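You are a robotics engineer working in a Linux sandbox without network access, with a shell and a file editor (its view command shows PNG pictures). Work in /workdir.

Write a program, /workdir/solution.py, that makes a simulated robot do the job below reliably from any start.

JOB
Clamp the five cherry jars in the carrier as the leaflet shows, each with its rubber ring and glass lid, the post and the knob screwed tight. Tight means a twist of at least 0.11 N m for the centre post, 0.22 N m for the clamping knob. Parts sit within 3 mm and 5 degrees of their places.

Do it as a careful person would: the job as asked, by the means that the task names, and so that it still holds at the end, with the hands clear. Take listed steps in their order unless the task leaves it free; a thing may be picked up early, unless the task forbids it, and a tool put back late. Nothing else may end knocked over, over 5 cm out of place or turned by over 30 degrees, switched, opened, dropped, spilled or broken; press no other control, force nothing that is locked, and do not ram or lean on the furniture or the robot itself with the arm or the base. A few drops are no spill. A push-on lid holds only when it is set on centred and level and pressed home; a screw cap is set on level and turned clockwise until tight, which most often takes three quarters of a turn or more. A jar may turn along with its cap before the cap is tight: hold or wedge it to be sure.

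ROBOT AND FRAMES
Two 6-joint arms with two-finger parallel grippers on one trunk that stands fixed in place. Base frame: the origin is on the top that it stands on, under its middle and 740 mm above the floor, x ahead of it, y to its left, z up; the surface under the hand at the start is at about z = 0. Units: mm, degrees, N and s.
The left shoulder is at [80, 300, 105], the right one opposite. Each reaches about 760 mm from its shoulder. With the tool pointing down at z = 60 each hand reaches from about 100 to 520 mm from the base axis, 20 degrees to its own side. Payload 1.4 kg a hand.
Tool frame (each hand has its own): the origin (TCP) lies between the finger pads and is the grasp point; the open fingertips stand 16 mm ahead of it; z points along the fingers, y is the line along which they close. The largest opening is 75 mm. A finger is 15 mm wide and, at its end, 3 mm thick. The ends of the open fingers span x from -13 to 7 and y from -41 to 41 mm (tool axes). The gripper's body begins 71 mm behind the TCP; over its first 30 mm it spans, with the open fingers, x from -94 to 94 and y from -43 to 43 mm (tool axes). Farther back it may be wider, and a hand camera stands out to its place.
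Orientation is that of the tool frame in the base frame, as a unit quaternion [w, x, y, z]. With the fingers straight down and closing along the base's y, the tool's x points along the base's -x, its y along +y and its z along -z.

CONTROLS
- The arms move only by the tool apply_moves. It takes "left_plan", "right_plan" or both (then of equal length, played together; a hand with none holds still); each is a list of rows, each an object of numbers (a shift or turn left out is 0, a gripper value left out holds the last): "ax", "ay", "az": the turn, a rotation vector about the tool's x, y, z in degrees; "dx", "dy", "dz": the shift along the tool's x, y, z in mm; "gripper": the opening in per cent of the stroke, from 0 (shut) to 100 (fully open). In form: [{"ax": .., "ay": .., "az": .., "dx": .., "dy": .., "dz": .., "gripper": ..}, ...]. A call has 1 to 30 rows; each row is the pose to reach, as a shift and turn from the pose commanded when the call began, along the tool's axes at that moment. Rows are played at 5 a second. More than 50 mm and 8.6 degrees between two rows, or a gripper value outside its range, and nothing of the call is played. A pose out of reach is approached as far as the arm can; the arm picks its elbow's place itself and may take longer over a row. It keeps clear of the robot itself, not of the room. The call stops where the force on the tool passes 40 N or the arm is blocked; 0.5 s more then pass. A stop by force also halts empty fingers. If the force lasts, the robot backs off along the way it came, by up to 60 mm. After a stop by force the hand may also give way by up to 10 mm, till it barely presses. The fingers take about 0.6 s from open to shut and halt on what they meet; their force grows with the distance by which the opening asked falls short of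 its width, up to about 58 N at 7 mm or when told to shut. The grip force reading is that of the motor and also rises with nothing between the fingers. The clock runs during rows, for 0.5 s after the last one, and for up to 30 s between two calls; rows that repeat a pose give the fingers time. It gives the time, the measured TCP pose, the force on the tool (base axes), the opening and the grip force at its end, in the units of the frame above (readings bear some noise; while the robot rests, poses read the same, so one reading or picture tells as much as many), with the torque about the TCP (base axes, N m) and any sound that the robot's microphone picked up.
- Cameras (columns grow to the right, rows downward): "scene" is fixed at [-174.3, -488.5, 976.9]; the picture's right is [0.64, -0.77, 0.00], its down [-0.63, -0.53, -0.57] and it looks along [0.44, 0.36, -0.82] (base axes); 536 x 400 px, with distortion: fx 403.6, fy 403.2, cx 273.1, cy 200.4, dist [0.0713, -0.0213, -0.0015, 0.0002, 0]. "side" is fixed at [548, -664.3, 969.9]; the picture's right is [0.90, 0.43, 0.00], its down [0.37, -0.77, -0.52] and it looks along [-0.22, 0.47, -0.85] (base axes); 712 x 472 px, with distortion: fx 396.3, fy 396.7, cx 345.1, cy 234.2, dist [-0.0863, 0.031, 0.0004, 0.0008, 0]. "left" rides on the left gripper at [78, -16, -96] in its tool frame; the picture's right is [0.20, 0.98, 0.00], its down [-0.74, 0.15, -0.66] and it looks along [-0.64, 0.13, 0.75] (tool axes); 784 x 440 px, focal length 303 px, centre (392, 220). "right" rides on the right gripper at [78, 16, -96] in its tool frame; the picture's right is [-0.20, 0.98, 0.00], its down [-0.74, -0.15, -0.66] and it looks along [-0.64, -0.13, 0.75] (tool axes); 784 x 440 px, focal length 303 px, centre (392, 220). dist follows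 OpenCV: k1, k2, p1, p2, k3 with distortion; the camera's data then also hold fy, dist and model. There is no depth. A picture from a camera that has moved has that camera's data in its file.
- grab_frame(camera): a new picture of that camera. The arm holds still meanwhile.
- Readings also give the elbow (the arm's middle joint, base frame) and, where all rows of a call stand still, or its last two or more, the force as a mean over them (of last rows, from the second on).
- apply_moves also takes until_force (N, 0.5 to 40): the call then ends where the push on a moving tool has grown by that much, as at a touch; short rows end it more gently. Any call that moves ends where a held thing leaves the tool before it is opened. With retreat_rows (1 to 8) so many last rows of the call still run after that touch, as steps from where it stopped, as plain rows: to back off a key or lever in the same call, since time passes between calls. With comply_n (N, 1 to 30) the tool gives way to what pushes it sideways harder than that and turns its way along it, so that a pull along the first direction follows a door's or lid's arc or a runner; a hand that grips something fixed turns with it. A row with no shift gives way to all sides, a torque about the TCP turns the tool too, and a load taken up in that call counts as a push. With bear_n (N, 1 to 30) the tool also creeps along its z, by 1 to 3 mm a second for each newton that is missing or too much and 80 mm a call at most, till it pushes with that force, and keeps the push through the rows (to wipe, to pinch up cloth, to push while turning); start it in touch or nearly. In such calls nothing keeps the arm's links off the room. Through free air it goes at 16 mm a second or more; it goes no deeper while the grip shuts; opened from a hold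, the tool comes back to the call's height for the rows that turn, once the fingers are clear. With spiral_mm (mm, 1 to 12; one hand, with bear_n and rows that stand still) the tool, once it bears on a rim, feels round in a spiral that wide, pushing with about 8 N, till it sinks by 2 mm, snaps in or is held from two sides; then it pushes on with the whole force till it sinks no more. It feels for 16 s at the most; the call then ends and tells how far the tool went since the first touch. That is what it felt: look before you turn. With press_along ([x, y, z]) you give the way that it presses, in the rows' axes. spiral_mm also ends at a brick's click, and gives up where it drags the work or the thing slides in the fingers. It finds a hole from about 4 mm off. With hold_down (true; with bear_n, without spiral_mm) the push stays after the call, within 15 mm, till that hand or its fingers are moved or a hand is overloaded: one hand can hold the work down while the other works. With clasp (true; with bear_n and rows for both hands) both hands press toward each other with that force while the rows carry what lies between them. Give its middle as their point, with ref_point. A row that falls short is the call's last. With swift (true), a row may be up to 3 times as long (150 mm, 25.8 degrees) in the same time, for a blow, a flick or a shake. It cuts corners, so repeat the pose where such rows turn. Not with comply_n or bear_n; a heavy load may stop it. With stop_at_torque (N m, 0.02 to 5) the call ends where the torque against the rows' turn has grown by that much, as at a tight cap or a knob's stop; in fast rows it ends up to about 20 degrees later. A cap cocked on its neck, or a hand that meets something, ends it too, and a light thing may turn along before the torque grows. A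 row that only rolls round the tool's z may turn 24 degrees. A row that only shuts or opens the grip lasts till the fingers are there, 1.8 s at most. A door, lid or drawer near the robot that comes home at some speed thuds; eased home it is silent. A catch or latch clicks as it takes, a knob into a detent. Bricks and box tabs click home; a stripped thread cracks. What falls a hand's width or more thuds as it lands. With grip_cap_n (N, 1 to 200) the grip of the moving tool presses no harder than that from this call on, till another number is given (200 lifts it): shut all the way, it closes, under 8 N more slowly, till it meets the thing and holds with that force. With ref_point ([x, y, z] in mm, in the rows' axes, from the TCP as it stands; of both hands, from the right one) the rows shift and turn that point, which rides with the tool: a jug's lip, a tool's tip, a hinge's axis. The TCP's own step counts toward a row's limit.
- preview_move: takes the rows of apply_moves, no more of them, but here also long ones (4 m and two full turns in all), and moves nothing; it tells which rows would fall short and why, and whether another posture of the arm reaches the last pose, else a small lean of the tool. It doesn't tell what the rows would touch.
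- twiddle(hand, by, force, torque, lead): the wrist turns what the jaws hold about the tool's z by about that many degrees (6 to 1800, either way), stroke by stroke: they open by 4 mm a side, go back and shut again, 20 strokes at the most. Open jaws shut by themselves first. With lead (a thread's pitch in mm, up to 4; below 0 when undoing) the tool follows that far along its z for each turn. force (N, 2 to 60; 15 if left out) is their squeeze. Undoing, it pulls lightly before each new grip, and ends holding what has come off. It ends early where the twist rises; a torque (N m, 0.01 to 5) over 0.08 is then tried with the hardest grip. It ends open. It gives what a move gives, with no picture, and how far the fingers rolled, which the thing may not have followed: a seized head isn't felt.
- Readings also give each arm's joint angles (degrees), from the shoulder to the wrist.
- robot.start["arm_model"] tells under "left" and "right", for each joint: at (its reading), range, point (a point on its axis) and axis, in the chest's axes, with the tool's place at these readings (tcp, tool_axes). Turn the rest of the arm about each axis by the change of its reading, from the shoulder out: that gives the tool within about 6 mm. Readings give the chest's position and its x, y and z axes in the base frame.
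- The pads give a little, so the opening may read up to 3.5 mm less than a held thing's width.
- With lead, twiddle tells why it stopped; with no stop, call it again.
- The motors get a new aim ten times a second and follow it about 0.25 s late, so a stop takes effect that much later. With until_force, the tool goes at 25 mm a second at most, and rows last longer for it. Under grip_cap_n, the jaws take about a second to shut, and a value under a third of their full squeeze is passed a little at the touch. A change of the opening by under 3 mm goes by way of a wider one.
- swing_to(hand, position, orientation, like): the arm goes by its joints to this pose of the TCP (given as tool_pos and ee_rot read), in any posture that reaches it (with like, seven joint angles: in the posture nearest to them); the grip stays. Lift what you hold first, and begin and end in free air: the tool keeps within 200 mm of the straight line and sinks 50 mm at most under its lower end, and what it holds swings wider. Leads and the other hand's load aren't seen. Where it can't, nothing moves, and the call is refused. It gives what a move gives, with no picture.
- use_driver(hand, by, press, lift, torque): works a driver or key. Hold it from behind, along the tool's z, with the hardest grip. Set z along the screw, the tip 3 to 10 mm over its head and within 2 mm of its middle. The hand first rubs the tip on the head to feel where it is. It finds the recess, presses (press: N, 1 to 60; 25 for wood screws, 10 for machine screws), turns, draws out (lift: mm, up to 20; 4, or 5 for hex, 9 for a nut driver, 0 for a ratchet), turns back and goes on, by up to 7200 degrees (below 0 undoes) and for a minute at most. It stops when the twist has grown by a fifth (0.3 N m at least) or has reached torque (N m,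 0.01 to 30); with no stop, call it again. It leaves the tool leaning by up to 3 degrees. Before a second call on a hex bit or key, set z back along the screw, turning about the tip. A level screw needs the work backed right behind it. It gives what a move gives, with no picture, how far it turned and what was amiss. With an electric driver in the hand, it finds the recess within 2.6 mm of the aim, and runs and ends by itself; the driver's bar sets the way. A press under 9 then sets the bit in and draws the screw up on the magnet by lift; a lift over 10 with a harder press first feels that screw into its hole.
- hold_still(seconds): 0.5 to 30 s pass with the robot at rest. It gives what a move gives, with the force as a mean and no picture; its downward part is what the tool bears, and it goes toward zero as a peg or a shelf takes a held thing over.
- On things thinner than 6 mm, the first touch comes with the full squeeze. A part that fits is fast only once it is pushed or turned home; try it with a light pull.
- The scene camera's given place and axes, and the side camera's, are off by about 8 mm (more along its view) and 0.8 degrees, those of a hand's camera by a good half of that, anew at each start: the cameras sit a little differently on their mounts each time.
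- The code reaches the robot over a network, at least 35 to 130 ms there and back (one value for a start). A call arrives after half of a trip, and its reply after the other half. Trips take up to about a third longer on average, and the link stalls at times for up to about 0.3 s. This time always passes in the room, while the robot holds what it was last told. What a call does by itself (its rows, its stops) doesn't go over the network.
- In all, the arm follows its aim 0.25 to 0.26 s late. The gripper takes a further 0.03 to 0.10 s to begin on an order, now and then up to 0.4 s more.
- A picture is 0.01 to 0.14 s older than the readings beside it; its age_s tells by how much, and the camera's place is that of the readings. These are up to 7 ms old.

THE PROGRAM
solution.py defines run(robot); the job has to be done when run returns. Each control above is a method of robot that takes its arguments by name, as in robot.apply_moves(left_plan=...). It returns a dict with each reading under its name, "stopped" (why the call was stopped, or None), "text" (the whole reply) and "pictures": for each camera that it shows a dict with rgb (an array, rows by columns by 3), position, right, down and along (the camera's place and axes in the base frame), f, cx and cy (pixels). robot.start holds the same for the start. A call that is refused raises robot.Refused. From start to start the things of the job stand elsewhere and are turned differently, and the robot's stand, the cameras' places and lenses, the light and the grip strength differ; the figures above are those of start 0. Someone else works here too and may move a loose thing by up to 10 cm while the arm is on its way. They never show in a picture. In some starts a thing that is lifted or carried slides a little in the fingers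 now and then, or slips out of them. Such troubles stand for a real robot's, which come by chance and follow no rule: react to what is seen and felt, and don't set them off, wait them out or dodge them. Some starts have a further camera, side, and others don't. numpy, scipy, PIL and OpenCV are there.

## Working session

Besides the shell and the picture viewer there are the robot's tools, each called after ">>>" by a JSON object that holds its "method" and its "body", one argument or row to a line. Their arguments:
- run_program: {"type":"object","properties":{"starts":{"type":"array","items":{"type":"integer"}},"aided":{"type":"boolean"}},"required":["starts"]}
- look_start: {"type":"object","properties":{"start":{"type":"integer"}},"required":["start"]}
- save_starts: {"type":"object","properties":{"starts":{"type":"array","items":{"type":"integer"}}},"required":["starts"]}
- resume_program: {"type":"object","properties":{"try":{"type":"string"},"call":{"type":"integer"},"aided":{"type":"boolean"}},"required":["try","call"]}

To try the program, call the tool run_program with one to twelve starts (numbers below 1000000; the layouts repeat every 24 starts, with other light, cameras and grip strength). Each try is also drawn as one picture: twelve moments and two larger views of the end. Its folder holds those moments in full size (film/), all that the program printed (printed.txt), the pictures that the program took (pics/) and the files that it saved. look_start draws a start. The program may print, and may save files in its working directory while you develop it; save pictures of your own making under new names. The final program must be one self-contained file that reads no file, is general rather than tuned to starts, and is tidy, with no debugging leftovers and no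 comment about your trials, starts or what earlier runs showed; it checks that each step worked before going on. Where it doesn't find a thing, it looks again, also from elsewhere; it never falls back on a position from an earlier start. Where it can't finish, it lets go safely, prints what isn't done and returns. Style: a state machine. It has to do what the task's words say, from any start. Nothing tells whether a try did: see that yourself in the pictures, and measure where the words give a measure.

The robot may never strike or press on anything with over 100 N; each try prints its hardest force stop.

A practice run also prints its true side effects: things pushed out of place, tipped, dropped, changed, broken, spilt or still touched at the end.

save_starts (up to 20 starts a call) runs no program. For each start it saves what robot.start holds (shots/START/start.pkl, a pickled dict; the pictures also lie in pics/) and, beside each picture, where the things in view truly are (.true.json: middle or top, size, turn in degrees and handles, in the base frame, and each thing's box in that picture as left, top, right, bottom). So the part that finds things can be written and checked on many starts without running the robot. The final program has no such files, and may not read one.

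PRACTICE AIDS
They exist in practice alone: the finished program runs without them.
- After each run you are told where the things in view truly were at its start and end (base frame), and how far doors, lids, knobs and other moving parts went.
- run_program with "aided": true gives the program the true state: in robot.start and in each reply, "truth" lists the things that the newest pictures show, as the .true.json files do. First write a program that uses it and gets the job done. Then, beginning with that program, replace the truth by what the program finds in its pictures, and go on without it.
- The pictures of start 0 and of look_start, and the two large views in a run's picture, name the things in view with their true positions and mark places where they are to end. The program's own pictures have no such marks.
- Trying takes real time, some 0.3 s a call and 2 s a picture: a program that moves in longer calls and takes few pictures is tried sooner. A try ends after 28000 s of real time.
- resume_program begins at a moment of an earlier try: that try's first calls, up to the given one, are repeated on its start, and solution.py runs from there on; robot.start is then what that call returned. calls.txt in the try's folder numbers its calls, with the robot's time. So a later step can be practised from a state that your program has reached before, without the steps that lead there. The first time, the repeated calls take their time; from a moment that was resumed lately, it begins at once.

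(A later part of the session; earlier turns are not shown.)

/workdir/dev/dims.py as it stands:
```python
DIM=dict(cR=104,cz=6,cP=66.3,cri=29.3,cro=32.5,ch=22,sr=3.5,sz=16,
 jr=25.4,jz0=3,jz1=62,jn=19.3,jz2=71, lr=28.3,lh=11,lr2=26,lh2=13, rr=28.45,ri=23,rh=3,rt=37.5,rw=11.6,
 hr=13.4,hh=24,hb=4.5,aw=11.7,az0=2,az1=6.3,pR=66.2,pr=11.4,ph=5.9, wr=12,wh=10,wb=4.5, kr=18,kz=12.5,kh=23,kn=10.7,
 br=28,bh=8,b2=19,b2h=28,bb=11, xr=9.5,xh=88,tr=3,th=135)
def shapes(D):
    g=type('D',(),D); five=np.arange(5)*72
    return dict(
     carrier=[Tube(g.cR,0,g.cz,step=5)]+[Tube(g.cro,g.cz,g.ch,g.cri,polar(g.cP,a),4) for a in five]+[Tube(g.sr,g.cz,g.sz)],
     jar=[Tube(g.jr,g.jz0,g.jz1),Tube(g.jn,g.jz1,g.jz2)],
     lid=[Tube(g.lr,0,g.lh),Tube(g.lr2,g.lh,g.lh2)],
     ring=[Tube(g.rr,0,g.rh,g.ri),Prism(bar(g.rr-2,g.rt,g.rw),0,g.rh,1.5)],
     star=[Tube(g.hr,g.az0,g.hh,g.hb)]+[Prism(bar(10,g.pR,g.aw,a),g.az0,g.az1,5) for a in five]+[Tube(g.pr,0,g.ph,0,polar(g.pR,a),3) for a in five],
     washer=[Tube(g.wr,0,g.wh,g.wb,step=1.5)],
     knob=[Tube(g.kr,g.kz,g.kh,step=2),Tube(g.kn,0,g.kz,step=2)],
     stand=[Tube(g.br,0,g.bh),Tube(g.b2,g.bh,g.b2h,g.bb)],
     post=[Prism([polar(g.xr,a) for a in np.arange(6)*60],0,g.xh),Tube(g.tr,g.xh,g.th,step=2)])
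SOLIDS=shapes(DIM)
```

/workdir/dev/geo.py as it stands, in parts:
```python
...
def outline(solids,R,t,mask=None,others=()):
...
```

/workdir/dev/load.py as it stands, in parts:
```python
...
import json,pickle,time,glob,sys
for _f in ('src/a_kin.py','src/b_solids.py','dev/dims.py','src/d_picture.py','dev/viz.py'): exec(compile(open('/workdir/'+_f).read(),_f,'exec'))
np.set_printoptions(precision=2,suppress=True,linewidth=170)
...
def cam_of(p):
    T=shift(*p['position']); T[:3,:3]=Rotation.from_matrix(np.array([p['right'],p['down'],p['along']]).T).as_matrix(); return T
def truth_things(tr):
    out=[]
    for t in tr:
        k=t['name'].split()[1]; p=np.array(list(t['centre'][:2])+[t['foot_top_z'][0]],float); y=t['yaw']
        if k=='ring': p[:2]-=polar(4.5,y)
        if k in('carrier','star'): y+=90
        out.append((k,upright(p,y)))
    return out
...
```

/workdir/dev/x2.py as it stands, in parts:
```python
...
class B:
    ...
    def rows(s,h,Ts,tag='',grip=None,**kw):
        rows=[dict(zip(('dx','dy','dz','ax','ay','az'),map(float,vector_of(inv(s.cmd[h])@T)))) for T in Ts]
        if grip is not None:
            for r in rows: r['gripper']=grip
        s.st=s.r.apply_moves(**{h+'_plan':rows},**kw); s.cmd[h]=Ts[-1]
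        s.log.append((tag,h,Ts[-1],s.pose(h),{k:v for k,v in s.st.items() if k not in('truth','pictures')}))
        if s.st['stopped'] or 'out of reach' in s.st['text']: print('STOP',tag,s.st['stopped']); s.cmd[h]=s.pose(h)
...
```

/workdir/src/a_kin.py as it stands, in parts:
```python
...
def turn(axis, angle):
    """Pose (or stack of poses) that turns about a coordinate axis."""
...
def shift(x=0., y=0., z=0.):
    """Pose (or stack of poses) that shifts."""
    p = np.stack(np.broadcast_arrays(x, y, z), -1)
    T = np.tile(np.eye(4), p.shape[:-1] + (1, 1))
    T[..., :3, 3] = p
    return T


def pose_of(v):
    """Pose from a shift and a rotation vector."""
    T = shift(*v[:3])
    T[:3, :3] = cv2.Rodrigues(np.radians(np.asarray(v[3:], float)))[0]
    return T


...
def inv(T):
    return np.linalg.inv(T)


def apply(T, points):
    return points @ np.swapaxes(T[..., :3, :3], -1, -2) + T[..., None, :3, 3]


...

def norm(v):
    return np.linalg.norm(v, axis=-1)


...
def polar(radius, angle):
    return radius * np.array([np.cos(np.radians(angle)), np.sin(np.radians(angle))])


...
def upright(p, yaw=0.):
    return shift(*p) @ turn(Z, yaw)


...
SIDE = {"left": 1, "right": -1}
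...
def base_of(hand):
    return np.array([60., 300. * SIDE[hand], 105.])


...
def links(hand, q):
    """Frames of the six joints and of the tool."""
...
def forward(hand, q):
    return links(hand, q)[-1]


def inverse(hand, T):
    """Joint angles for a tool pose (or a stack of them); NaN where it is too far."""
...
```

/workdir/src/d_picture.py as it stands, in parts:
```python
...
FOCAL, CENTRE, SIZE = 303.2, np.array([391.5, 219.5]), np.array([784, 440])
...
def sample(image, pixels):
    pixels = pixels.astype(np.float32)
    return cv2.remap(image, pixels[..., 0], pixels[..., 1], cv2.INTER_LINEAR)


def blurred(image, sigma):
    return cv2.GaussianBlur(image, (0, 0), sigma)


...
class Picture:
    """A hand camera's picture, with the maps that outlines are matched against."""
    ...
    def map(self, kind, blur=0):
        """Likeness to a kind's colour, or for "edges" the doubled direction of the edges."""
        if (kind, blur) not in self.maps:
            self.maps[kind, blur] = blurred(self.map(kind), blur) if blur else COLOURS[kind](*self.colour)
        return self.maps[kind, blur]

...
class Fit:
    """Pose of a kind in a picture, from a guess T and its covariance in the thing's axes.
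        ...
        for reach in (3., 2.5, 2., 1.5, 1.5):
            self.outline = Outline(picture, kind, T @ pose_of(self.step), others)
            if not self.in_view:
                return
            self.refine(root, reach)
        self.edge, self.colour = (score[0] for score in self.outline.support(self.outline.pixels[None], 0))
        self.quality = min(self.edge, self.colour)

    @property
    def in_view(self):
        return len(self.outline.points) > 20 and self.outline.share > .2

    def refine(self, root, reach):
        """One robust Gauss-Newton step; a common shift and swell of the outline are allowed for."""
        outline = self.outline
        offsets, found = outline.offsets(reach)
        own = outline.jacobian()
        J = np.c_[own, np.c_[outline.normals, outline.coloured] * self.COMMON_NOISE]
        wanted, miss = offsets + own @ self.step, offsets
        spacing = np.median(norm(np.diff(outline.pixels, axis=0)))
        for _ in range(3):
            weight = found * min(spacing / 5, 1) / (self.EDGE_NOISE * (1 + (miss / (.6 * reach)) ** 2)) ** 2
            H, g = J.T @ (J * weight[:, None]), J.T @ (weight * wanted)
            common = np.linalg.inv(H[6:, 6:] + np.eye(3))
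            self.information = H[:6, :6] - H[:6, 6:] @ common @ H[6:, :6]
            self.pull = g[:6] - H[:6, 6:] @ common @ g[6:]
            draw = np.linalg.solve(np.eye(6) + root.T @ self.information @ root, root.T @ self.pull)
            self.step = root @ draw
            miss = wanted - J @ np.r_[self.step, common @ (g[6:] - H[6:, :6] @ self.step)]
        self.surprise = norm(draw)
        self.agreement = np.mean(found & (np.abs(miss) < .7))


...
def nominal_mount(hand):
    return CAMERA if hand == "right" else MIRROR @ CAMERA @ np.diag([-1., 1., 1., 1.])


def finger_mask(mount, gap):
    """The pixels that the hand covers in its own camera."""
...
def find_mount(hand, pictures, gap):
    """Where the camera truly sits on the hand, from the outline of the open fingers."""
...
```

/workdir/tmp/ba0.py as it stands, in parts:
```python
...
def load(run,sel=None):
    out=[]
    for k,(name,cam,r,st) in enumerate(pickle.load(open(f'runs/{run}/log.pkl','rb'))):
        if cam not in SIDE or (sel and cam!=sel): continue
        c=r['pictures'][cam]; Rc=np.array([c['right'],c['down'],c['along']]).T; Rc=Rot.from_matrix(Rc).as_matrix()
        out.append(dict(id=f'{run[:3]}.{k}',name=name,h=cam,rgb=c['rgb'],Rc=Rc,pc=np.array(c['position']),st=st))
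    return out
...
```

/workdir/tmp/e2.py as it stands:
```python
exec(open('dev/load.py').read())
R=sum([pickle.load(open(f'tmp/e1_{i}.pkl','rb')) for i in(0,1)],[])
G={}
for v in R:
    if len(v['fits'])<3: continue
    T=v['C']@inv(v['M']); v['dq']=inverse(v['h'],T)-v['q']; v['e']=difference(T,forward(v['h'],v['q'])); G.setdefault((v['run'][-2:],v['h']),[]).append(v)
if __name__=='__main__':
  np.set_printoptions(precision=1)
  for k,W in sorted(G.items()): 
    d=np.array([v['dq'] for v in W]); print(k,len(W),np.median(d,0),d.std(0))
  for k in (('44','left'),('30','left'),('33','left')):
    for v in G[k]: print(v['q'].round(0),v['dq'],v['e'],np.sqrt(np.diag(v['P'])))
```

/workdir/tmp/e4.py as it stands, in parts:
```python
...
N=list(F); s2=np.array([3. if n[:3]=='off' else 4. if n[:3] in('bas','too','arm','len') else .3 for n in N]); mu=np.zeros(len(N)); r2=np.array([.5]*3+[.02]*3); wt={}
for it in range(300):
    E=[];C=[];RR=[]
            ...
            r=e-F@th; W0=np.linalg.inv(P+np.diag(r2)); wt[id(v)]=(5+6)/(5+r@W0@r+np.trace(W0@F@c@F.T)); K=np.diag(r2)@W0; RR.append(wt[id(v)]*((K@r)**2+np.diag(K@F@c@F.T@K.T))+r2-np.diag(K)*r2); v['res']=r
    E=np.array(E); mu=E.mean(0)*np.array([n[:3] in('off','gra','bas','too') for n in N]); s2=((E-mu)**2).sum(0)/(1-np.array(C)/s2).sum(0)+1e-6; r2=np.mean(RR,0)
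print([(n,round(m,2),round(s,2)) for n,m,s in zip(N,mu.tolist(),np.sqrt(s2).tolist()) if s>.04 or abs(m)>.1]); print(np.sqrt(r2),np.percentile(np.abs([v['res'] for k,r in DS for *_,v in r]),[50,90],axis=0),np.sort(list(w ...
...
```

```bash
cd /workdir; sed -i "s/in('off','gra','bas','too') for/in('off','gra','bas','too','til','gai') for/; s/range(300)/range(500)/" tmp/e4.py; python tmp/e4.py off,bas,gra,too,gai,til | head -26
```

```text
[('off1', -0.06, 0.41), ('off2', 0.45, 0.34), ('gain2', 0.13, 0.05), ('off3', 0.49, 0.55), ('off4', 0.99, 1.8), ('off5', -0.25, 1.51), ('gain5', -0.56, 0.13), ('off6', 0.37, 1.8), ('grav2', 0.06, 0.17), ('grav5', 0.09, 0.08), ('basex', 5.13, 8.73), ('toolx', -0.29, 0.46), ('basey', -0.4, 2.75), ('basez', -0.53, 0.0), ('toolz', -0.44, 0.0), ('tiltx', 0.03, 0.17), ('tilty', -0.92, 0.29)]
[0.03 0.22 0.36 0.01 0.02 0.04] [[0.46 0.35 0.41 0.08 0.07 0.06]
 [2.2  1.66 2.22 0.29 0.46 0.18]] [0.04 0.07 0.15 0.17 0.26 0.27 0.34 0.34]
['off1', 'off2', 'off3', 'off4', 'off5', 'off6', 'basex', 'toolx', 'basey']
('24', 'left') [-0.   0.2  1.   2.9 -0.2  0.6 13.5 -0.1 -1.6]
('24', 'right') [ 0.4  0.7  1.   3.2  1.  -2.1 15.4 -0.5  2.4]
('27', 'left') [ 0.3  0.4  0.1 -1.3  0.8 -0.8 -4.6 -0.2  1.6]
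('27', 'right') [ 0.   0.8  0.5  2.1 -1.   2.2 10.6 -0.3 -4.4]
('28', 'left') [ 0.1  0.6  0.4 -0.7  1.2  2.9 -3.   0.1 -0.3]
('29', 'left') [ 0.1 -0.1  0.9  1.5 -0.4  0.8  7.3 -0.3 -1.5]
('29', 'right') [-0.1  0.1  0.3  0.1 -1.2 -0.2  2.4 -0.3 -1.3]
('30', 'left') [ 0.4  0.8 -0.5 -1.4  1.   0.9 -6.6  0.1  0.2]
('30', 'right') [-0.1 -0.1  1.   0.3  0.5 -2.1  3.5 -0.3  1.7]
('33', 'left') [-1.1  0.5 -0.2  1.2 -4.   4.6  3.3 -0.4 -6.5]
('37', 'left') [ 0.1  0.2  1.   2.4 -0.5 -0.8 11.8 -0.3  0. ]
('37', 'right') [-0.8  0.6  0.  -0.1 -3.2  1.3 -0.3 -0.5 -4.2]
('38', 'right') [ -0.3   0.5  -0.5  -3.2  -0.8  -0.5 -15.8   0.1  -1.9]
('40', 'left') [-0.2  0.8  1.1  3.6 -0.3 -1.6 18.1 -0.1  3.1]
('40', 'right') [ 0.1  0.1  0.6 -0.1  0.4 -1.4  1.2 -1.   0.8]
('42', 'left') [ 0.7  0.8  1.4  2.   3.   1.6 13.9  0.2  4.8]
('42', 'right') [-0.5 -0.1  0.8  2.6 -0.3  2.1 14.5 -0.5  2.3]
('44', 'left') [-0.3  0.6  0.2  1.2 -1.1 -0.   4.5 -0.1 -1.1]
('44', 'right') [ 0.2  0.5  0.3  0.2  1.3  0.5  0.9 -0.3  0.7]
('46', 'left') [ 0.2  0.7  0.7  3.9  0.2 -2.4 17.7 -1.   0.6]
('46', 'right') [-0.4  0.6  0.1  0.2 -1.5  2.  -0.6 -0.6 -4. ]
[(('24', 'left'), array([-2.6, -0.6,  0.7])), (('24', 'right'), array([-1.7,  0.5,  0.9])), (('27', 'left'), array([0.4, 0.5, 1.7])), (('27', 'right'), array([-0.2,  0.4,  1.9])), (('28', 'left'), array([-2. , -0.9,  0.3])), (('29', 'left'), array([-2.4,  1.1,  0.4])), (('29', 'right'), array([1. , 1.4, 2.3])), (('30', 'left'), array([0.7, 0.3, 1.8])), (('30', 'right'), array([-1.8, -1.6,  0.5])), (('33', 'left'), array([-0.8,  2.6,  2.3])), (('37', 'left'), array([-2.2,  1.6,  0.6])), (('37', 'right'), array([0.5, 1.3, 0.8])), (('38', 'right'), array([-0.7, -1.3,  0.5])), (('40', 'left'), array([-1.2,  1.5,  2.4])), (('40', 'right'), array([-0. , -1.1,  3. ])),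 (('42', 'left'), array([-0.6,  1.3,  0.1])), (('42', 'right'), array([1. , 1.9, 4.5])), (('44', 'left'), array([-1.2,  0.7,  2.9])), (('44', 'right'), array([-1.2, -1.5,  2.2])), (('46', 'left'), array([-0.7, -1. ,  1.3])), (('46', 'right'), array([-1.1, -0.7,  0.4]))]
```

```bash
cd /workdir; python - <<'E'
s=open('src/a_kin.py').read()
s=s.replace('''def norm(v):''','''def adjoint(T):
    """Matrix that takes a small step in T's axes into the outer axes."""
    A = np.kron(np.eye(2), T[:3, :3])
    A[:3, 3:] = np.radians(np.cross(T[:3, 3], T[:3, :3].T).T)
    return A


def norm(v):''')
open('src/a_kin.py','w').write(s)
E
cat > src/e_belief.py <<'E'


# ---------------------------------------------------------------- what is believed about arms and things

class Belief:
    """Kalman filter over small errors. Each owner has some slots and takes its corrections itself."""

    def __init__(self):
        self.covariance = np.zeros((0, 0))
        self.owners = []

    def enrol(self, owner, count):
        self.owners.append(owner)
        self.covariance = np.pad(self.covariance, (0, count))
        return np.arange(len(self.covariance) - count, len(self.covariance))

    def age(self, slots, keep, noise):
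        """Keep so much of the old errors in these slots and add new ones."""
        self.covariance[slots] *= keep
        self.covariance[:, slots] *= keep
        self.covariance[np.ix_(slots, slots)] += noise

    def spread(self, A):
        return A @ self.covariance @ A.T

    def update(self, A, information, pull):
        cross = self.covariance @ A.T
        gain = cross @ np.linalg.inv(np.eye(len(A)) + information @ A @ cross)
        self.covariance -= gain @ information @ cross.T
        self.covariance = (self.covariance + self.covariance.T) / 2
        correction = gain @ pull
        for owner in self.owners:
            owner.correct(correction[owner.slots])


class Arm:
    """Where a tool truly is, given its motors' readings."""

    # Joint zeros, joint gains, sag under weight, shift and tilt of the base, shift of the tool, and a passing rest.
    ZERO, GAIN, SAG, BASE, TOOL, REST = (slice(6 * i, 6 * i + 6) for i in range(6))
    MEAN = np.array([0, .45, .5, .5, 0, 0, 0, 0, 0, 0, -.3, 0, 0, 0, 0, 0, 0, 0,
                     3, 0, -.5, 0, -.9, 0, 0, 0, 0, 0, 0, 0, 0, 0, 0, 0, 0, 0])
    SIGMA = np.array([.6, .6, .7, 2.2, 2, 2.2, .15, .3, .3, .3, .3, .2, 0, .5, .5, 1, 1.5, 0,
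                      12, 8, 2.5, .25, .4, 0, .7, .7, .9, .1, .1, 0, .5, .5, .5, .1, .1, .1])
    USUAL = np.array([0., 24.7, 75., 80., 0., 0.])

    def __init__(self, belief, hand):
        self.belief, self.hand, self.errors = belief, hand, self.MEAN.astype(float)
        self.slots = belief.enrol(self, len(self.MEAN))
        self.q, self.gap, self.held = self.USUAL, 75., None
        self.mount, self.tints = nominal_mount(hand), []
        self.usual_levers = self.levers(self.USUAL)
        belief.age(self.slots, 0, np.diag(self.SIGMA ** 2))

    def trust_usual_posture(self):
        """The readings are about right for the TCP's place in the usual posture."""
        read = forward(self.hand, self.USUAL)
        A = (adjoint(shift(*-read[:3, 3])) @ self.jacobian(self.USUAL))[:3]
        self.belief.update(A, np.eye(3) / 2.5 ** 2, (read - self.true_pose(self.USUAL))[:3, 3] / 2.5 ** 2)

    def correct(self, correction):
        self.errors = self.errors + correction

    def axes(self, q):
        """Direction of each joint's axis, a point on it, and the tool's pose."""
        frames = links(self.hand, q)
        directions = [sign * frame[..., :3, axis] for frame, axis, sign
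                      in zip(frames, (Z, Y, Y, Y, X, Z), (1, 1, 1, 1, -1, -1))]
        return np.stack(directions, -2), np.stack([frame[..., :3, 3] for frame in frames[:6]], -2), frames[6]

    def levers(self, q):
        """Lever of the hand's weight about each joint, in units of 300 mm."""
        directions, origins, tool = self.axes(q)
        return np.cross(apply(tool, np.array([[-40., 0., -90.]])) - origins, directions)[..., 2] / 300

    def terms(self, q):
        return np.ones_like(q), np.radians(q - self.USUAL), self.levers(q) - self.usual_levers

    def joint_errors(self, q):
        return sum(term * self.errors[part] for term, part in zip(self.terms(q), (self.ZERO, self.GAIN, self.SAG)))

    def outer_errors(self):
        """Small poses before and after the chain of joints."""
        base = shift(*base_of(self.hand))
        return base @ pose_of(self.errors[self.BASE]) @ inv(base), pose_of(self.errors[self.TOOL] + self.errors[self.REST])

    def true_pose(self, q):
        before, after = self.outer_errors()
        return before @ forward(self.hand, q + self.joint_errors(q)) @ after

    def joints_for(self, T):
        """The readings at which the tool truly is at T."""
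        before, after = self.outer_errors()
        q = inverse(self.hand, inv(before) @ T @ inv(after))
        return q - self.joint_errors(q - self.errors[self.ZERO])

    @property
    def pose(self):
        return self.true_pose(self.q)

    def jacobian(self, q=None):
        q = self.q if q is None else q
        directions, origins, tool = self.axes(q)
        turns = np.c_[np.radians(np.cross(origins, directions)), directions].T
        J = np.zeros((6, len(self.belief.covariance)))
        J[:, self.slots] = np.hstack([turns * term for term in self.terms(q)]
                                     + [adjoint(shift(*base_of(self.hand))), adjoint(tool), adjoint(tool)])
        return J

    def moved_to(self, q):
        keep = np.exp(-norm(q - self.q) / 20 - .02)
        self.errors[self.REST] *= keep
        self.belief.age(self.slots[self.REST], keep, np.diag((1 - keep ** 2) * self.SIGMA[self.REST] ** 2))
        self.q = q


class Thing:
    """A part or other object; its pose is kept in the frame of what carries it (None for the table)."""

    def __init__(self, belief, kind, pose, sigma, parent=None):
        self.belief, self.kind = belief, kind
        self.slots = belief.enrol(self, 6)
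        self.sightings = self.misses = 0.
        self.seen = self.fitted = False
        self.put(pose, sigma, parent)

    def put(self, local, sigma, parent=None):
        """Start afresh at a pose in the parent's frame; sigma is along the parent's axes."""
        self.local, self.parent = local, parent
        self.belief.age(self.slots, 0, self.noise(sigma))

    def noise(self, sigma):
        A = np.kron(np.eye(2), self.local[:3, :3].T)
        return A @ np.diag(np.square(sigma)) @ A.T

    def loosen(self, sigma):
        self.belief.age(self.slots, 1, self.noise(sigma))

    def correct(self, correction):
        self.local = self.local @ pose_of(correction)

    @property
    def pose(self):
        return self.local if self.parent is None else self.parent.pose @ self.local

    @property
    def at(self):
        return self.pose[:3, 3]

    def jacobian(self):
        J = np.zeros((6, len(self.belief.covariance))) if self.parent is None else self.parent.jacobian()
        J[:, self.slots] += adjoint(self.pose)
        return J
E
cat > src/f_scene.py <<'E'


# ---------------------------------------------------------------- finding and following things in pictures

TABLE_STEP, TABLE_CORNER, TABLE_SIZE = 2.5, np.array([-120., -900.]), (370, 720)

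# Per kind: height at which it shows best from above, inner and outer radius there, radius that tells its turn.
FOOTPRINTS = {"carrier": (22, 28, 34, POCKET_RADIUS), "ring": (2, 23, 29, 33), "lid": (9, 0, 27, 0),
              "star": (6, 0, 22, 45), "jar": (45, 0, 24, 0), "washer": (7, 0, 12, 0), "knob": (17, 0, 17, 0),
              "stand": (10, 0, 26, 0)}


def flat(xy, yaw=0.):
    """Sigma of a thing that stays level on what it stands on."""
    return [xy, xy, 0, 0, 0, yaw]


def from_above(image, camera, height):
    """The image laid onto a level plane, with x along its columns and y along its rows."""
    plane = inv(camera)[:3] @ np.array([[TABLE_STEP, 0, TABLE_CORNER[0]], [0, TABLE_STEP, TABLE_CORNER[1]],
                                        [0, 0, height], [0, 0, 1]])
    lens = np.array([[FOCAL, 0, CENTRE[0]], [0, FOCAL, CENTRE[1]], [0, 0, 1]])
    laid = cv2.warpPerspective(image, lens @ plane, TABLE_SIZE, flags=cv2.INTER_LINEAR | cv2.WARP_INVERSE_MAP)
    depth = plane[2, 0] * np.arange(TABLE_SIZE[0]) + plane[2, 1] * np.arange(TABLE_SIZE[1])[:, None] + plane[2, 2]
    return laid * ((depth > 40) & (depth < 640))


def band(inner, outer):
    """Averaging kernel over a circular band, and the direction of each of its cells."""
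    reach = int(outer / TABLE_STEP) + 1
    y, x = np.mgrid[-reach:reach + 1, -reach:reach + 1] * TABLE_STEP
    cells = (np.hypot(x, y) >= inner) & (np.hypot(x, y) <= outer)
    return cells / cells.sum(), np.arctan2(y, x)


def candidates(picture, camera, kind, floor):
    """Poses at which the picture suggests a thing of this kind standing on that level, best first."""
    height, inner, outer, turn_radius = FOOTPRINTS[kind]
    kernel, direction = band(inner, outer)
    yaws = np.arange(0, PERIOD[kind], 4.) if turn_radius else np.zeros(1)
    spokes = polar(turn_radius / TABLE_STEP, yaws[:, None] + np.arange(0, 360, PERIOD[kind] or 360)).transpose(1, 2, 0)
    if kind == "carrier":
        laid = from_above(np.log(picture.smooth.mean(2) + 40), camera, floor + height)
        gx, gy = cv2.Scharr(laid, -1, 1, 0) / 32, cv2.Scharr(laid, -1, 0, 1) / 32
        energy = gx ** 2 + gy ** 2 + 3e-4
        laid = (cv2.filter2D((gx ** 2 - gy ** 2) / energy, -1, kernel * np.cos(2 * direction))
                + cv2.filter2D(2 * gx * gy / energy, -1, kernel * np.sin(2 * direction)))
        laid = cv2.dilate(laid, np.ones((3, 3), np.uint8))
        response = np.max([np.mean([np.roll(laid, -np.round(spoke[::-1]).astype(int), (0, 1)) for spoke in five], 0)
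                           for five in spokes], 0)
    else:
        laid = from_above(picture.map(kind) * ~picture.hidden, camera, floor + height)
        response = cv2.filter2D(laid, -1, kernel) - cv2.filter2D(laid, -1, band(outer + 5, outer + 12)[0])
    response = blurred(response, 1)
    peaks = np.argwhere((response == cv2.dilate(response, np.ones((17, 17), np.uint8))) & (response > .2))
    for row, column in sorted(peaks, key=lambda peak: -response[tuple(peak)])[:2 + 2 * COUNT[kind]]:
        yaw = yaws[sample(laid, spokes + [column, row]).sum(1).argmax()]
        yield upright([*(TABLE_CORNER + TABLE_STEP * np.array([column, row])), floor], yaw)


class Scene:
    """The arms and things as far as the hand cameras have shown them."""

    def __init__(self):
        self.belief = Belief()
        self.arms = {hand: Arm(self.belief, hand) for hand in SIDE}
        for arm in self.arms.values():
            arm.trust_usual_posture()
        self.things = []

    def all(self, kind):
        return [thing for thing in self.things if thing.kind == kind]

    def one(self, kind):
        return next(iter(self.all(kind)), None)

    def add(self, kind, pose, sigma, parent=None):
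        self.things.append(Thing(self.belief, kind, pose, sigma, parent))
        return self.things[-1]

    def forget(self, thing):
        self.things = [other for other in self.things if thing not in (other, other.parent)]
        self.belief.owners.remove(thing)

    def picture_of(self, arm, shot):
        """A Picture for a camera's reply; the arm is taken to the readings that came with it."""
        camera = shift(*shot["position"])
        camera[:3, :3] = Rotation.from_matrix(np.transpose([shot["right"], shot["down"], shot["along"]])).as_matrix()
        arm.moved_to(inverse(arm.hand, camera @ inv(nominal_mount(arm.hand))))
        picture = Picture(shot["rgb"], np.median(arm.tints, 0) if arm.tints else None)
        picture.hidden = finger_mask(arm.mount, arm.gap)
        return picture

    def link(self, arm, thing):
        """Matrix from the filter's errors to the step of a thing against the arm's camera."""
        return adjoint(inv(thing.pose)) @ (thing.jacobian() - arm.jacobian())

    def fit(self, arm, picture, kind, pose, covariance, skip=None):
        view = inv(arm.pose @ arm.mount)
        T = view @ pose
        middle, size = apply(T, np.array([[0, 0, HEIGHT[kind] / 2]]))[0], np.hypot(RADIUS[kind], HEIGHT[kind] / 2)
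        others = []
        for other in self.things:
            if other is not skip and other.sightings >= other.misses:
                place = view @ other.pose
                centre = apply(place, np.array([[0, 0, HEIGHT[other.kind] / 2]]))[0]
                reach = np.hypot(RADIUS[other.kind], HEIGHT[other.kind] / 2)
                along = np.clip(centre @ middle / (middle @ middle), 0, 1)
                if norm(centre - along * middle) < reach + size * along:
                    others.append((other.kind, place))
        return Fit(picture, kind, T, covariance, others)

    def measure(self, arm, picture, thing, doubt=None):
        """Fit a thing where it is expected, or within doubt (a sigma) of there; a good fit corrects the belief."""
        A = self.link(arm, thing)
        covariance = self.belief.spread(A) + (0 if doubt is None else thing.noise(doubt))
        fit = self.fit(arm, picture, thing.kind, thing.pose, covariance, thing)
        if fit.good:
            if doubt is not None:
                thing.loosen(doubt)
            self.belief.update(A, fit.information, fit.pull)
            thing.sightings += fit.quality * fit.outline.share
            thing.seen = True
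        return fit

    def follow(self, arm, picture):
        """Measure all known things in the picture, the ones that show best first."""
        view = inv(arm.pose @ arm.mount)
        places = {thing: (view @ thing.pose)[:3, 3] for thing in self.things}
        for thing in sorted(self.things, key=lambda thing: norm(places[thing]) * TRICKY.get(thing.kind, 1)):
            thing.seen = False
            if norm(places[thing]) < 560 + RADIUS[thing.kind] and places[thing][2] > -RADIUS[thing.kind]:
                fit = self.measure(arm, picture, thing)
                if not fit.good and fit.outline.share > .7:
                    thing.misses += .3

    def discover(self, arm, picture, kinds):
        """Add the things of these kinds that the picture shows and that are not known yet."""
        found = []
        for kind in kinds:
            floor = RACK_HEIGHT if kind == "ring" else 0.
            for pose in candidates(picture, arm.pose @ arm.mount, kind, floor):
                near = [thing for thing in self.all(kind) if norm((thing.at - pose[:3, 3])[:2]) < 45]
                if any(thing.seen for thing in near) or not on_table(pose[:3, 3]):
                    continue
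                for thing in near:
                    self.things.remove(thing)
                doubt = flat(7 if kind == "jar" else 4, 4 if PERIOD[kind] else 0)
                thing = self.add(kind, pose, np.add(doubt, [0, 0, 1.5, .7, .7, 0]))
                A = self.link(arm, thing)
                fit = self.fit(arm, picture, kind, pose, thing.noise(np.add(doubt, [0, 0, 4, 1, 1, 0])), thing)
                self.things += near
                if not fit.good or fit.outline.share < .55:
                    self.forget(thing)
                    continue
                if near:
                    self.forget(thing)
                    thing = near[0]
                    thing.local, A = pose, None
                thing.put(pose, np.add(flat(50, 30 if PERIOD[kind] else 0), [0, 0, .1, .05, .05, 0]))
                self.belief.update(self.link(arm, thing), fit.information, fit.pull)
                thing.sightings += fit.quality * fit.outline.share
                thing.seen = True
                found.append(thing)
        return found


def on_table(point):
    """Whether a place is within the arms' reach and clear of the robot's own feet."""
    reach = min(norm((point - base_of(hand))[:2]) for hand in SIDE)
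    return 80 < reach < 720 and norm(point[:2]) > 70
E
cat >> dev/dims.py <<'E'
POCKET_RADIUS=DIM['cP']; RACK_HEIGHT=16.
PERIOD=dict(carrier=72,ring=360,star=72,post=60,lid=0,jar=0,washer=0,knob=0,stand=0,leaflet=360)
COUNT=dict(carrier=1,ring=5,star=1,post=1,lid=5,jar=5,washer=1,knob=1,stand=1,leaflet=1)
RADIUS=dict(carrier=104,ring=29,star=78,post=10,lid=28.5,jar=28,washer=12,knob=18.5,stand=28,leaflet=250)
HEIGHT=dict(carrier=22,ring=3,star=24,post=135,lid=13,jar=75,washer=10,knob=23,stand=28,leaflet=2)
TRICKY=dict(post=4,jar=2,stand=2,knob=1.5,washer=1.5,leaflet=2)
E
python - <<'E'
s=open('src/d_picture.py').read()
s=s.replace('''    def refine(self, root, reach):''','''    @property
    def good(self):
        return self.quality > 0 and self.edge > .45 and self.colour > .1 and self.surprise < 4.5

    def refine(self, root, reach):''')
open('src/d_picture.py','w').write(s)
s=open('dev/load.py').read().replace("'src/d_picture.py',","'src/d_picture.py','src/e_belief.py','src/f_scene.py',")
open('dev/load.py','w').write(s)
E
cat > tmp/m1.py <<'E'
exec(open('dev/load.py').read())
def survey(run,log=None):
    V,tr=pickle.load(open(run+'/survey.pkl','rb')); sc=Scene()
    for h,arm in sc.arms.items():
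        pics=[Picture(v['pic']['rgb']) for v in V if v['hand']==h]; arm.tints=[p.tint for p in pics]; arm.mount=find_mount(h,pics,74.9)
    for v in V:
        arm=sc.arms[v['hand']]; pic=sc.picture_of(arm,v['pic']); sc.follow(arm,pic); sc.discover(arm,pic,FOOTPRINTS)
    for t in sc.things: t.misses=0
    for v in V:
        arm=sc.arms[v['hand']]; v['P']=pic=sc.picture_of(arm,v['pic']); sc.follow(arm,pic); v['q']=arm.q
    return sc,V,truth_things(tr)
if __name__=='__main__':
  for run in sorted(glob.glob('runs/009_*'))[int(sys.argv[1])::2]:
    t0=time.time(); sc,V,OB=survey(run); print(run,round(time.time()-t0))
    for k in FOOTPRINTS:
        L=sorted(sc.all(k),key=lambda t:t.misses-t.sightings); tr=[T for kk,T in OB if kk==k]
        print('  ',k,' '.join((f"{min(norm((t.at-T[:3,3])[:2]) for T in tr):.1f}" if tr else f"({t.at[0]:.0f},{t.at[1]:.0f})")+f"[{t.sightings:.1f}/{t.misses:.1f}]" for t in L),end=';')
    print()
E
timeout 550 python tmp/m1.py 1 > tmp/o1.txt 2>&1 & timeout 550 python tmp/m1.py 0; wait; cat tmp/o1.txt
```

```text
runs/009_start24 23
   carrier 2.4[12.6/0.0];   ring 2.8[7.8/0.0] 2.7[7.5/0.0] 3.1[7.4/0.0] 2.0[6.6/0.0] 2.5[5.2/0.0];   lid 3.8[3.8/0.0] 3.8[3.7/0.0] 4.7[2.6/0.0] 5.7[2.4/0.0] 4.4[1.7/0.0];   star (473,-345)[6.1/0.0];   jar 2.1[2.4/0.0] 5.0[1.8/0.0] 2.3[1.3/0.3] 1.3[0.8/0.0] 1.2[0.5/0.0] 1.7[0.4/0.0];   washer (353,-287)[7.7/0.0] (737,-74)[0.6/0.3] (501,80)[0.9/0.9] (499,713)[0.3/0.9];   knob (504,-217)[6.6/0.0];   stand (418,-493)[4.6/0.0] (697,250)[0.5/0.0] (367,265)[0.1/0.0] (242,181)[0.1/0.0] (502,-214)[0.2/1.5];
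runs/009_start28 22
   carrier 3.1[11.4/0.0];   ring 4.6[7.8/0.0] 4.4[6.8/0.0] 4.5[6.3/0.0] 4.1[5.9/0.0] 4.1[5.8/0.0] 323.0[0.4/0.0] 220.3[0.2/0.0] 123.8[0.1/0.0] 814.7[0.2/0.9];   lid 2.3[4.6/0.3] 2.6[4.0/0.0] 1.9[3.9/0.0] 2.2[3.5/0.0] 1.9[3.3/0.0];   star (593,-236)[2.6/0.6];   jar 4.4[1.8/0.3] 3.0[1.7/0.3] 3.5[1.2/0.0] 4.2[1.0/0.3];   washer (418,-158)[7.3/0.0] (714,-16)[1.1/0.3] (593,767)[0.4/0.3] (491,87)[0.6/0.9];   knob (469,-94)[3.8/0.3] (627,-233)[0.2/0.6] (533,-255)[0.3/0.9];   stand (473,-463)[5.1/0.0] (159,-74)[0.1/0.0] (472,-79)[0.4/0.9];
runs/009_start30 23
   carrier 0.6[4.9/0.0];   ring 2.2[7.0/0.3] 3.2[5.9/0.0] 2.5[5.8/0.3] 2.1[5.7/0.3] 2.8[4.9/0.0] 2.8[2.0/0.0] 318.0[0.1/0.0];   lid 0.7[4.0/0.6] 4.2[3.5/0.6] 6.2[2.4/0.9] 10.8[2.8/1.5] 7.9[2.3/1.5];   star (463,-4)[2.0/0.3];   jar 2.1[1.8/0.0] 2.8[1.9/0.3] 1.1[1.6/0.0] 2.1[0.5/0.0] 2.2[0.5/0.0];   washer (501,164)[2.7/0.9] (730,218)[0.6/0.3] (485,342)[0.4/0.9];   knob (418,211)[3.6/0.6] (124,644)[0.3/0.0] (500,-500)[0.5/0.9] (480,338)[0.1/1.2] (417,41)[0.2/1.5];   stand (503,-174)[1.9/0.9] (569,574)[0.4/0.3] (416,207)[0.3/1.2];
runs/009_start37 27
   carrier 7.3[3.2/0.3];   ring 9.5[5.9/0.0] 12.0[6.5/0.9] 14.4[5.9/0.9] 13.2[3.6/0.9] 10.7[3.6/0.9] 154.1[0.3/1.8];   lid 2.8[2.9/0.3] 4.6[1.6/0.0] 11.0[1.2/0.0] 8.9[0.9/0.3] 30.3[0.3/0.3];   star (455,-583)[5.3/0.0];   jar 12.6[2.4/0.6] 11.1[1.4/0.9] 15.2[2.4/2.1] 9.4[1.1/0.9] 15.1[1.1/1.2];   washer (379,-468)[8.6/0.0] (714,-372)[1.1/0.0] (745,-185)[0.3/0.3] (645,-314)[0.4/0.6] (403,-435)[0.6/1.8] (183,-176)[0.1/1.8];   knob (421,-339)[8.0/0.0] (436,-307)[0.4/0.3] (104,213)[0.2/1.2] (537,-586)[0.1/1.5];   stand (457,-720)[4.1/0.0] (189,3)[0.3/0.0] (128,-106)[0.1/0.0] (422,-342)[0.2/1.8];
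runs/009_start40 25
   carrier 1.5[8.4/0.9];   ring 4.0[6.0/0.3] 2.7[5.6/0.3] 3.6[5.2/0.0] 2.1[5.6/0.6] 3.0[5.3/0.6];   lid 0.3[6.3/0.0] 2.3[5.6/0.0] 0.5[4.5/0.0] 2.1[4.2/0.0] 0.5[3.1/0.0];   star (436,-228)[5.3/0.0];   jar 4.4[1.0/0.0] 3.7[1.8/0.9] 5.0[1.0/0.3] 3.5[0.9/0.3] 3.8[0.1/0.6];   washer (467,-102)[5.9/0.3] (739,73)[0.5/0.3] (509,85)[0.1/0.9] (617,-12)[0.2/1.8];   knob (245,-113)[10.5/0.0] (439,-193)[0.1/1.2];   stand (504,-402)[5.2/0.0] (288,256)[0.1/0.0];
runs/009_start44 23
   carrier 1.5[7.8/0.6];   ring 0.9[8.2/0.0] 1.4[6.8/0.0] 1.0[6.4/0.0] 1.2[6.3/0.0] 1.1[6.6/0.3];   lid 2.4[8.8/0.0] 2.8[5.8/0.0] 3.7[5.2/0.0] 3.6[3.2/0.0] 3.5[2.5/0.0];   star (467,-124)[5.5/0.0];   jar 0.6[2.3/0.0] 2.6[1.9/0.0] 1.4[1.3/0.3] 0.5[0.8/0.3] 13.0[1.1/1.8];   washer (412,12)[8.1/0.0] (731,143)[1.0/0.0] (163,-708)[0.4/0.3];   knob (354,-62)[11.2/0.0] (756,-112)[0.5/0.3] (466,486)[0.4/0.9] (409,-180)[0.1/1.2] (218,123)[0.4/1.5];   stand (382,-294)[4.0/0.6];
runs/009_start27 27
   carrier 6.0[7.6/0.9];   ring 5.7[7.8/0.3] 6.1[7.6/0.3] 5.7[6.3/0.3] 7.3[5.8/0.3] 6.3[5.2/0.3] 160.1[0.1/0.0];   lid 7.7[5.7/0.3] 9.6[5.0/0.0] 12.0[5.0/0.0] 9.7[4.3/0.0] 14.0[4.0/0.0];   star (456,-378)[7.3/0.0];   jar 3.1[2.9/0.0] 4.3[2.0/0.0] 2.7[1.9/0.3] 6.4[0.8/0.3] 4.5[1.1/0.6];   washer (431,-76)[5.7/0.6] (724,-151)[0.8/0.0] (248,159)[0.2/0.9] (418,90)[0.4/1.2];   knob (486,-70)[5.4/0.6] (279,181)[0.4/0.0] (709,-295)[0.6/0.3] (425,326)[0.3/0.9];   stand (394,-510)[3.3/0.3] (285,68)[0.2/0.0] (396,-28)[0.1/1.8];
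runs/009_start29 25
   carrier 2.1[11.3/0.0];   ring 2.0[7.6/0.0] 2.3[7.6/0.0] 1.6[6.3/0.0] 2.1[6.3/0.0] 2.5[6.1/0.0] 172.6[0.2/0.0] 400.9[0.1/0.0];   lid 2.3[7.4/0.0] 1.6[4.9/0.0] 1.6[4.7/0.0] 2.9[4.2/0.0] 2.7[3.3/0.0];   star (465,-328)[7.5/0.0];   jar 1.0[2.8/0.0] 0.7[2.1/0.0] 0.9[1.1/0.0] 1.8[0.8/0.0] 3.6[1.3/0.6] 7.6[0.4/0.3];   washer (85,-82)[6.4/0.0] (732,-74)[1.0/0.3] (513,-54)[0.5/0.6] (511,712)[0.5/0.9];   knob (428,-204)[7.2/0.0] (727,-219)[0.2/0.3] (107,-213)[0.6/0.9] (75,127)[0.7/1.5];   stand (426,-466)[6.1/0.0] (301,240)[0.1/0.0] (426,-209)[0.4/0.9];
runs/009_start33 25
   carrier 3.7[9.7/0.0];   ring 8.2[7.7/0.0] 8.6[7.6/0.0] 9.5[7.3/0.0] 10.8[7.3/0.0] 7.8[7.0/0.0] 272.1[0.1/0.0] 99.2[0.2/0.6];   lid 5.7[8.1/0.0] 7.6[5.5/0.0] 12.9[5.1/0.0] 13.5[3.4/0.0] 9.8[3.2/0.0] 52.6[0.3/0.3];   star (519,-218)[6.2/0.3];   jar 2.5[1.8/0.0] 9.2[1.7/0.0] 3.0[2.2/0.6] 2.4[1.2/0.0] 6.4[1.4/0.6];   washer (412,-309)[8.3/0.0] (680,-80)[0.6/0.9] (172,196)[0.2/1.2];   knob (372,-125)[4.0/1.2] (718,-14)[0.3/0.6];   stand (436,-393)[5.9/0.3] (375,-115)[0.5/0.9] (171,241)[0.5/0.9] (462,-428)[0.4/0.9];
runs/009_start38 22
   carrier 0.9[5.4/0.0];   ring 1.2[6.9/0.0] 2.6[6.2/0.0] 1.7[6.0/0.0] 1.6[5.6/0.0] 2.1[5.6/0.0];   lid 2.4[7.6/0.0] 2.7[4.4/0.0] 2.1[1.9/0.0] 0.9[1.9/0.0] 2.6[1.5/0.0] 53.1[0.2/1.8];   star (478,-620)[5.8/0.0];   jar 2.4[3.9/0.0] 1.9[3.0/0.0] 2.5[2.8/0.0] 1.8[2.2/0.3] 4.7[1.0/0.3];   washer (224,-604)[4.4/0.0] (761,-361)[1.0/0.3] (749,-422)[0.9/0.3];   knob (306,-501)[6.7/0.0] (254,-105)[0.3/1.5];   stand (431,-806)[2.8/0.0] (274,45)[0.7/1.5] (502,-235)[0.2/1.5];
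runs/009_start42 25
   carrier 4.1[8.7/0.0];   ring 1.9[8.7/0.0] 0.5[7.8/0.0] 1.4[7.7/0.0] 0.9[7.3/0.0] 0.2[5.9/0.0] 188.8[0.2/0.0];   lid 3.0[5.5/0.0] 4.0[4.8/0.0] 5.0[4.4/0.0] 7.3[3.2/0.0] 5.4[2.1/0.0];   star (472,-433)[6.9/0.0];   jar 2.7[3.2/0.6] 1.9[2.3/0.0] 2.1[2.1/0.0] 2.4[2.2/0.6] 2.8[1.8/0.3];   washer (240,-534)[5.7/0.0] (732,-196)[0.7/0.0] (670,-134)[0.4/0.9] (472,124)[0.3/1.5];   knob (362,-137)[10.2/0.0] (27,239)[0.2/0.9] (432,-411)[0.1/1.8];   stand (403,-591)[2.3/0.9] (613,196)[0.2/0.0] (359,18)[0.2/0.0];
runs/009_start46 25
   carrier 0.9[12.4/0.0];   ring 1.8[8.2/0.0] 0.5[7.5/0.0] 0.5[7.4/0.0] 1.9[6.2/0.0] 0.5[5.9/0.0] 163.8[0.1/0.0];   lid 1.6[8.3/0.0] 0.9[6.4/0.0] 1.9[5.2/0.0] 1.7[3.8/0.0] 2.6[2.5/0.0];   star 7.0[5.7/0.0];   jar 3.5[1.9/0.0] 1.1[1.6/0.0] 1.5[0.4/0.0] 6.2[0.6/0.3] 101.5[0.1/0.6];   washer (516,46)[8.6/0.0] (730,76)[0.6/0.3] (519,133)[0.1/0.9];   knob (489,-68)[4.9/0.0] (723,-75)[0.4/0.0];   stand (409,-404)[5.5/0.3] (563,794)[0.1/0.0] (487,-67)[0.2/1.2];
```

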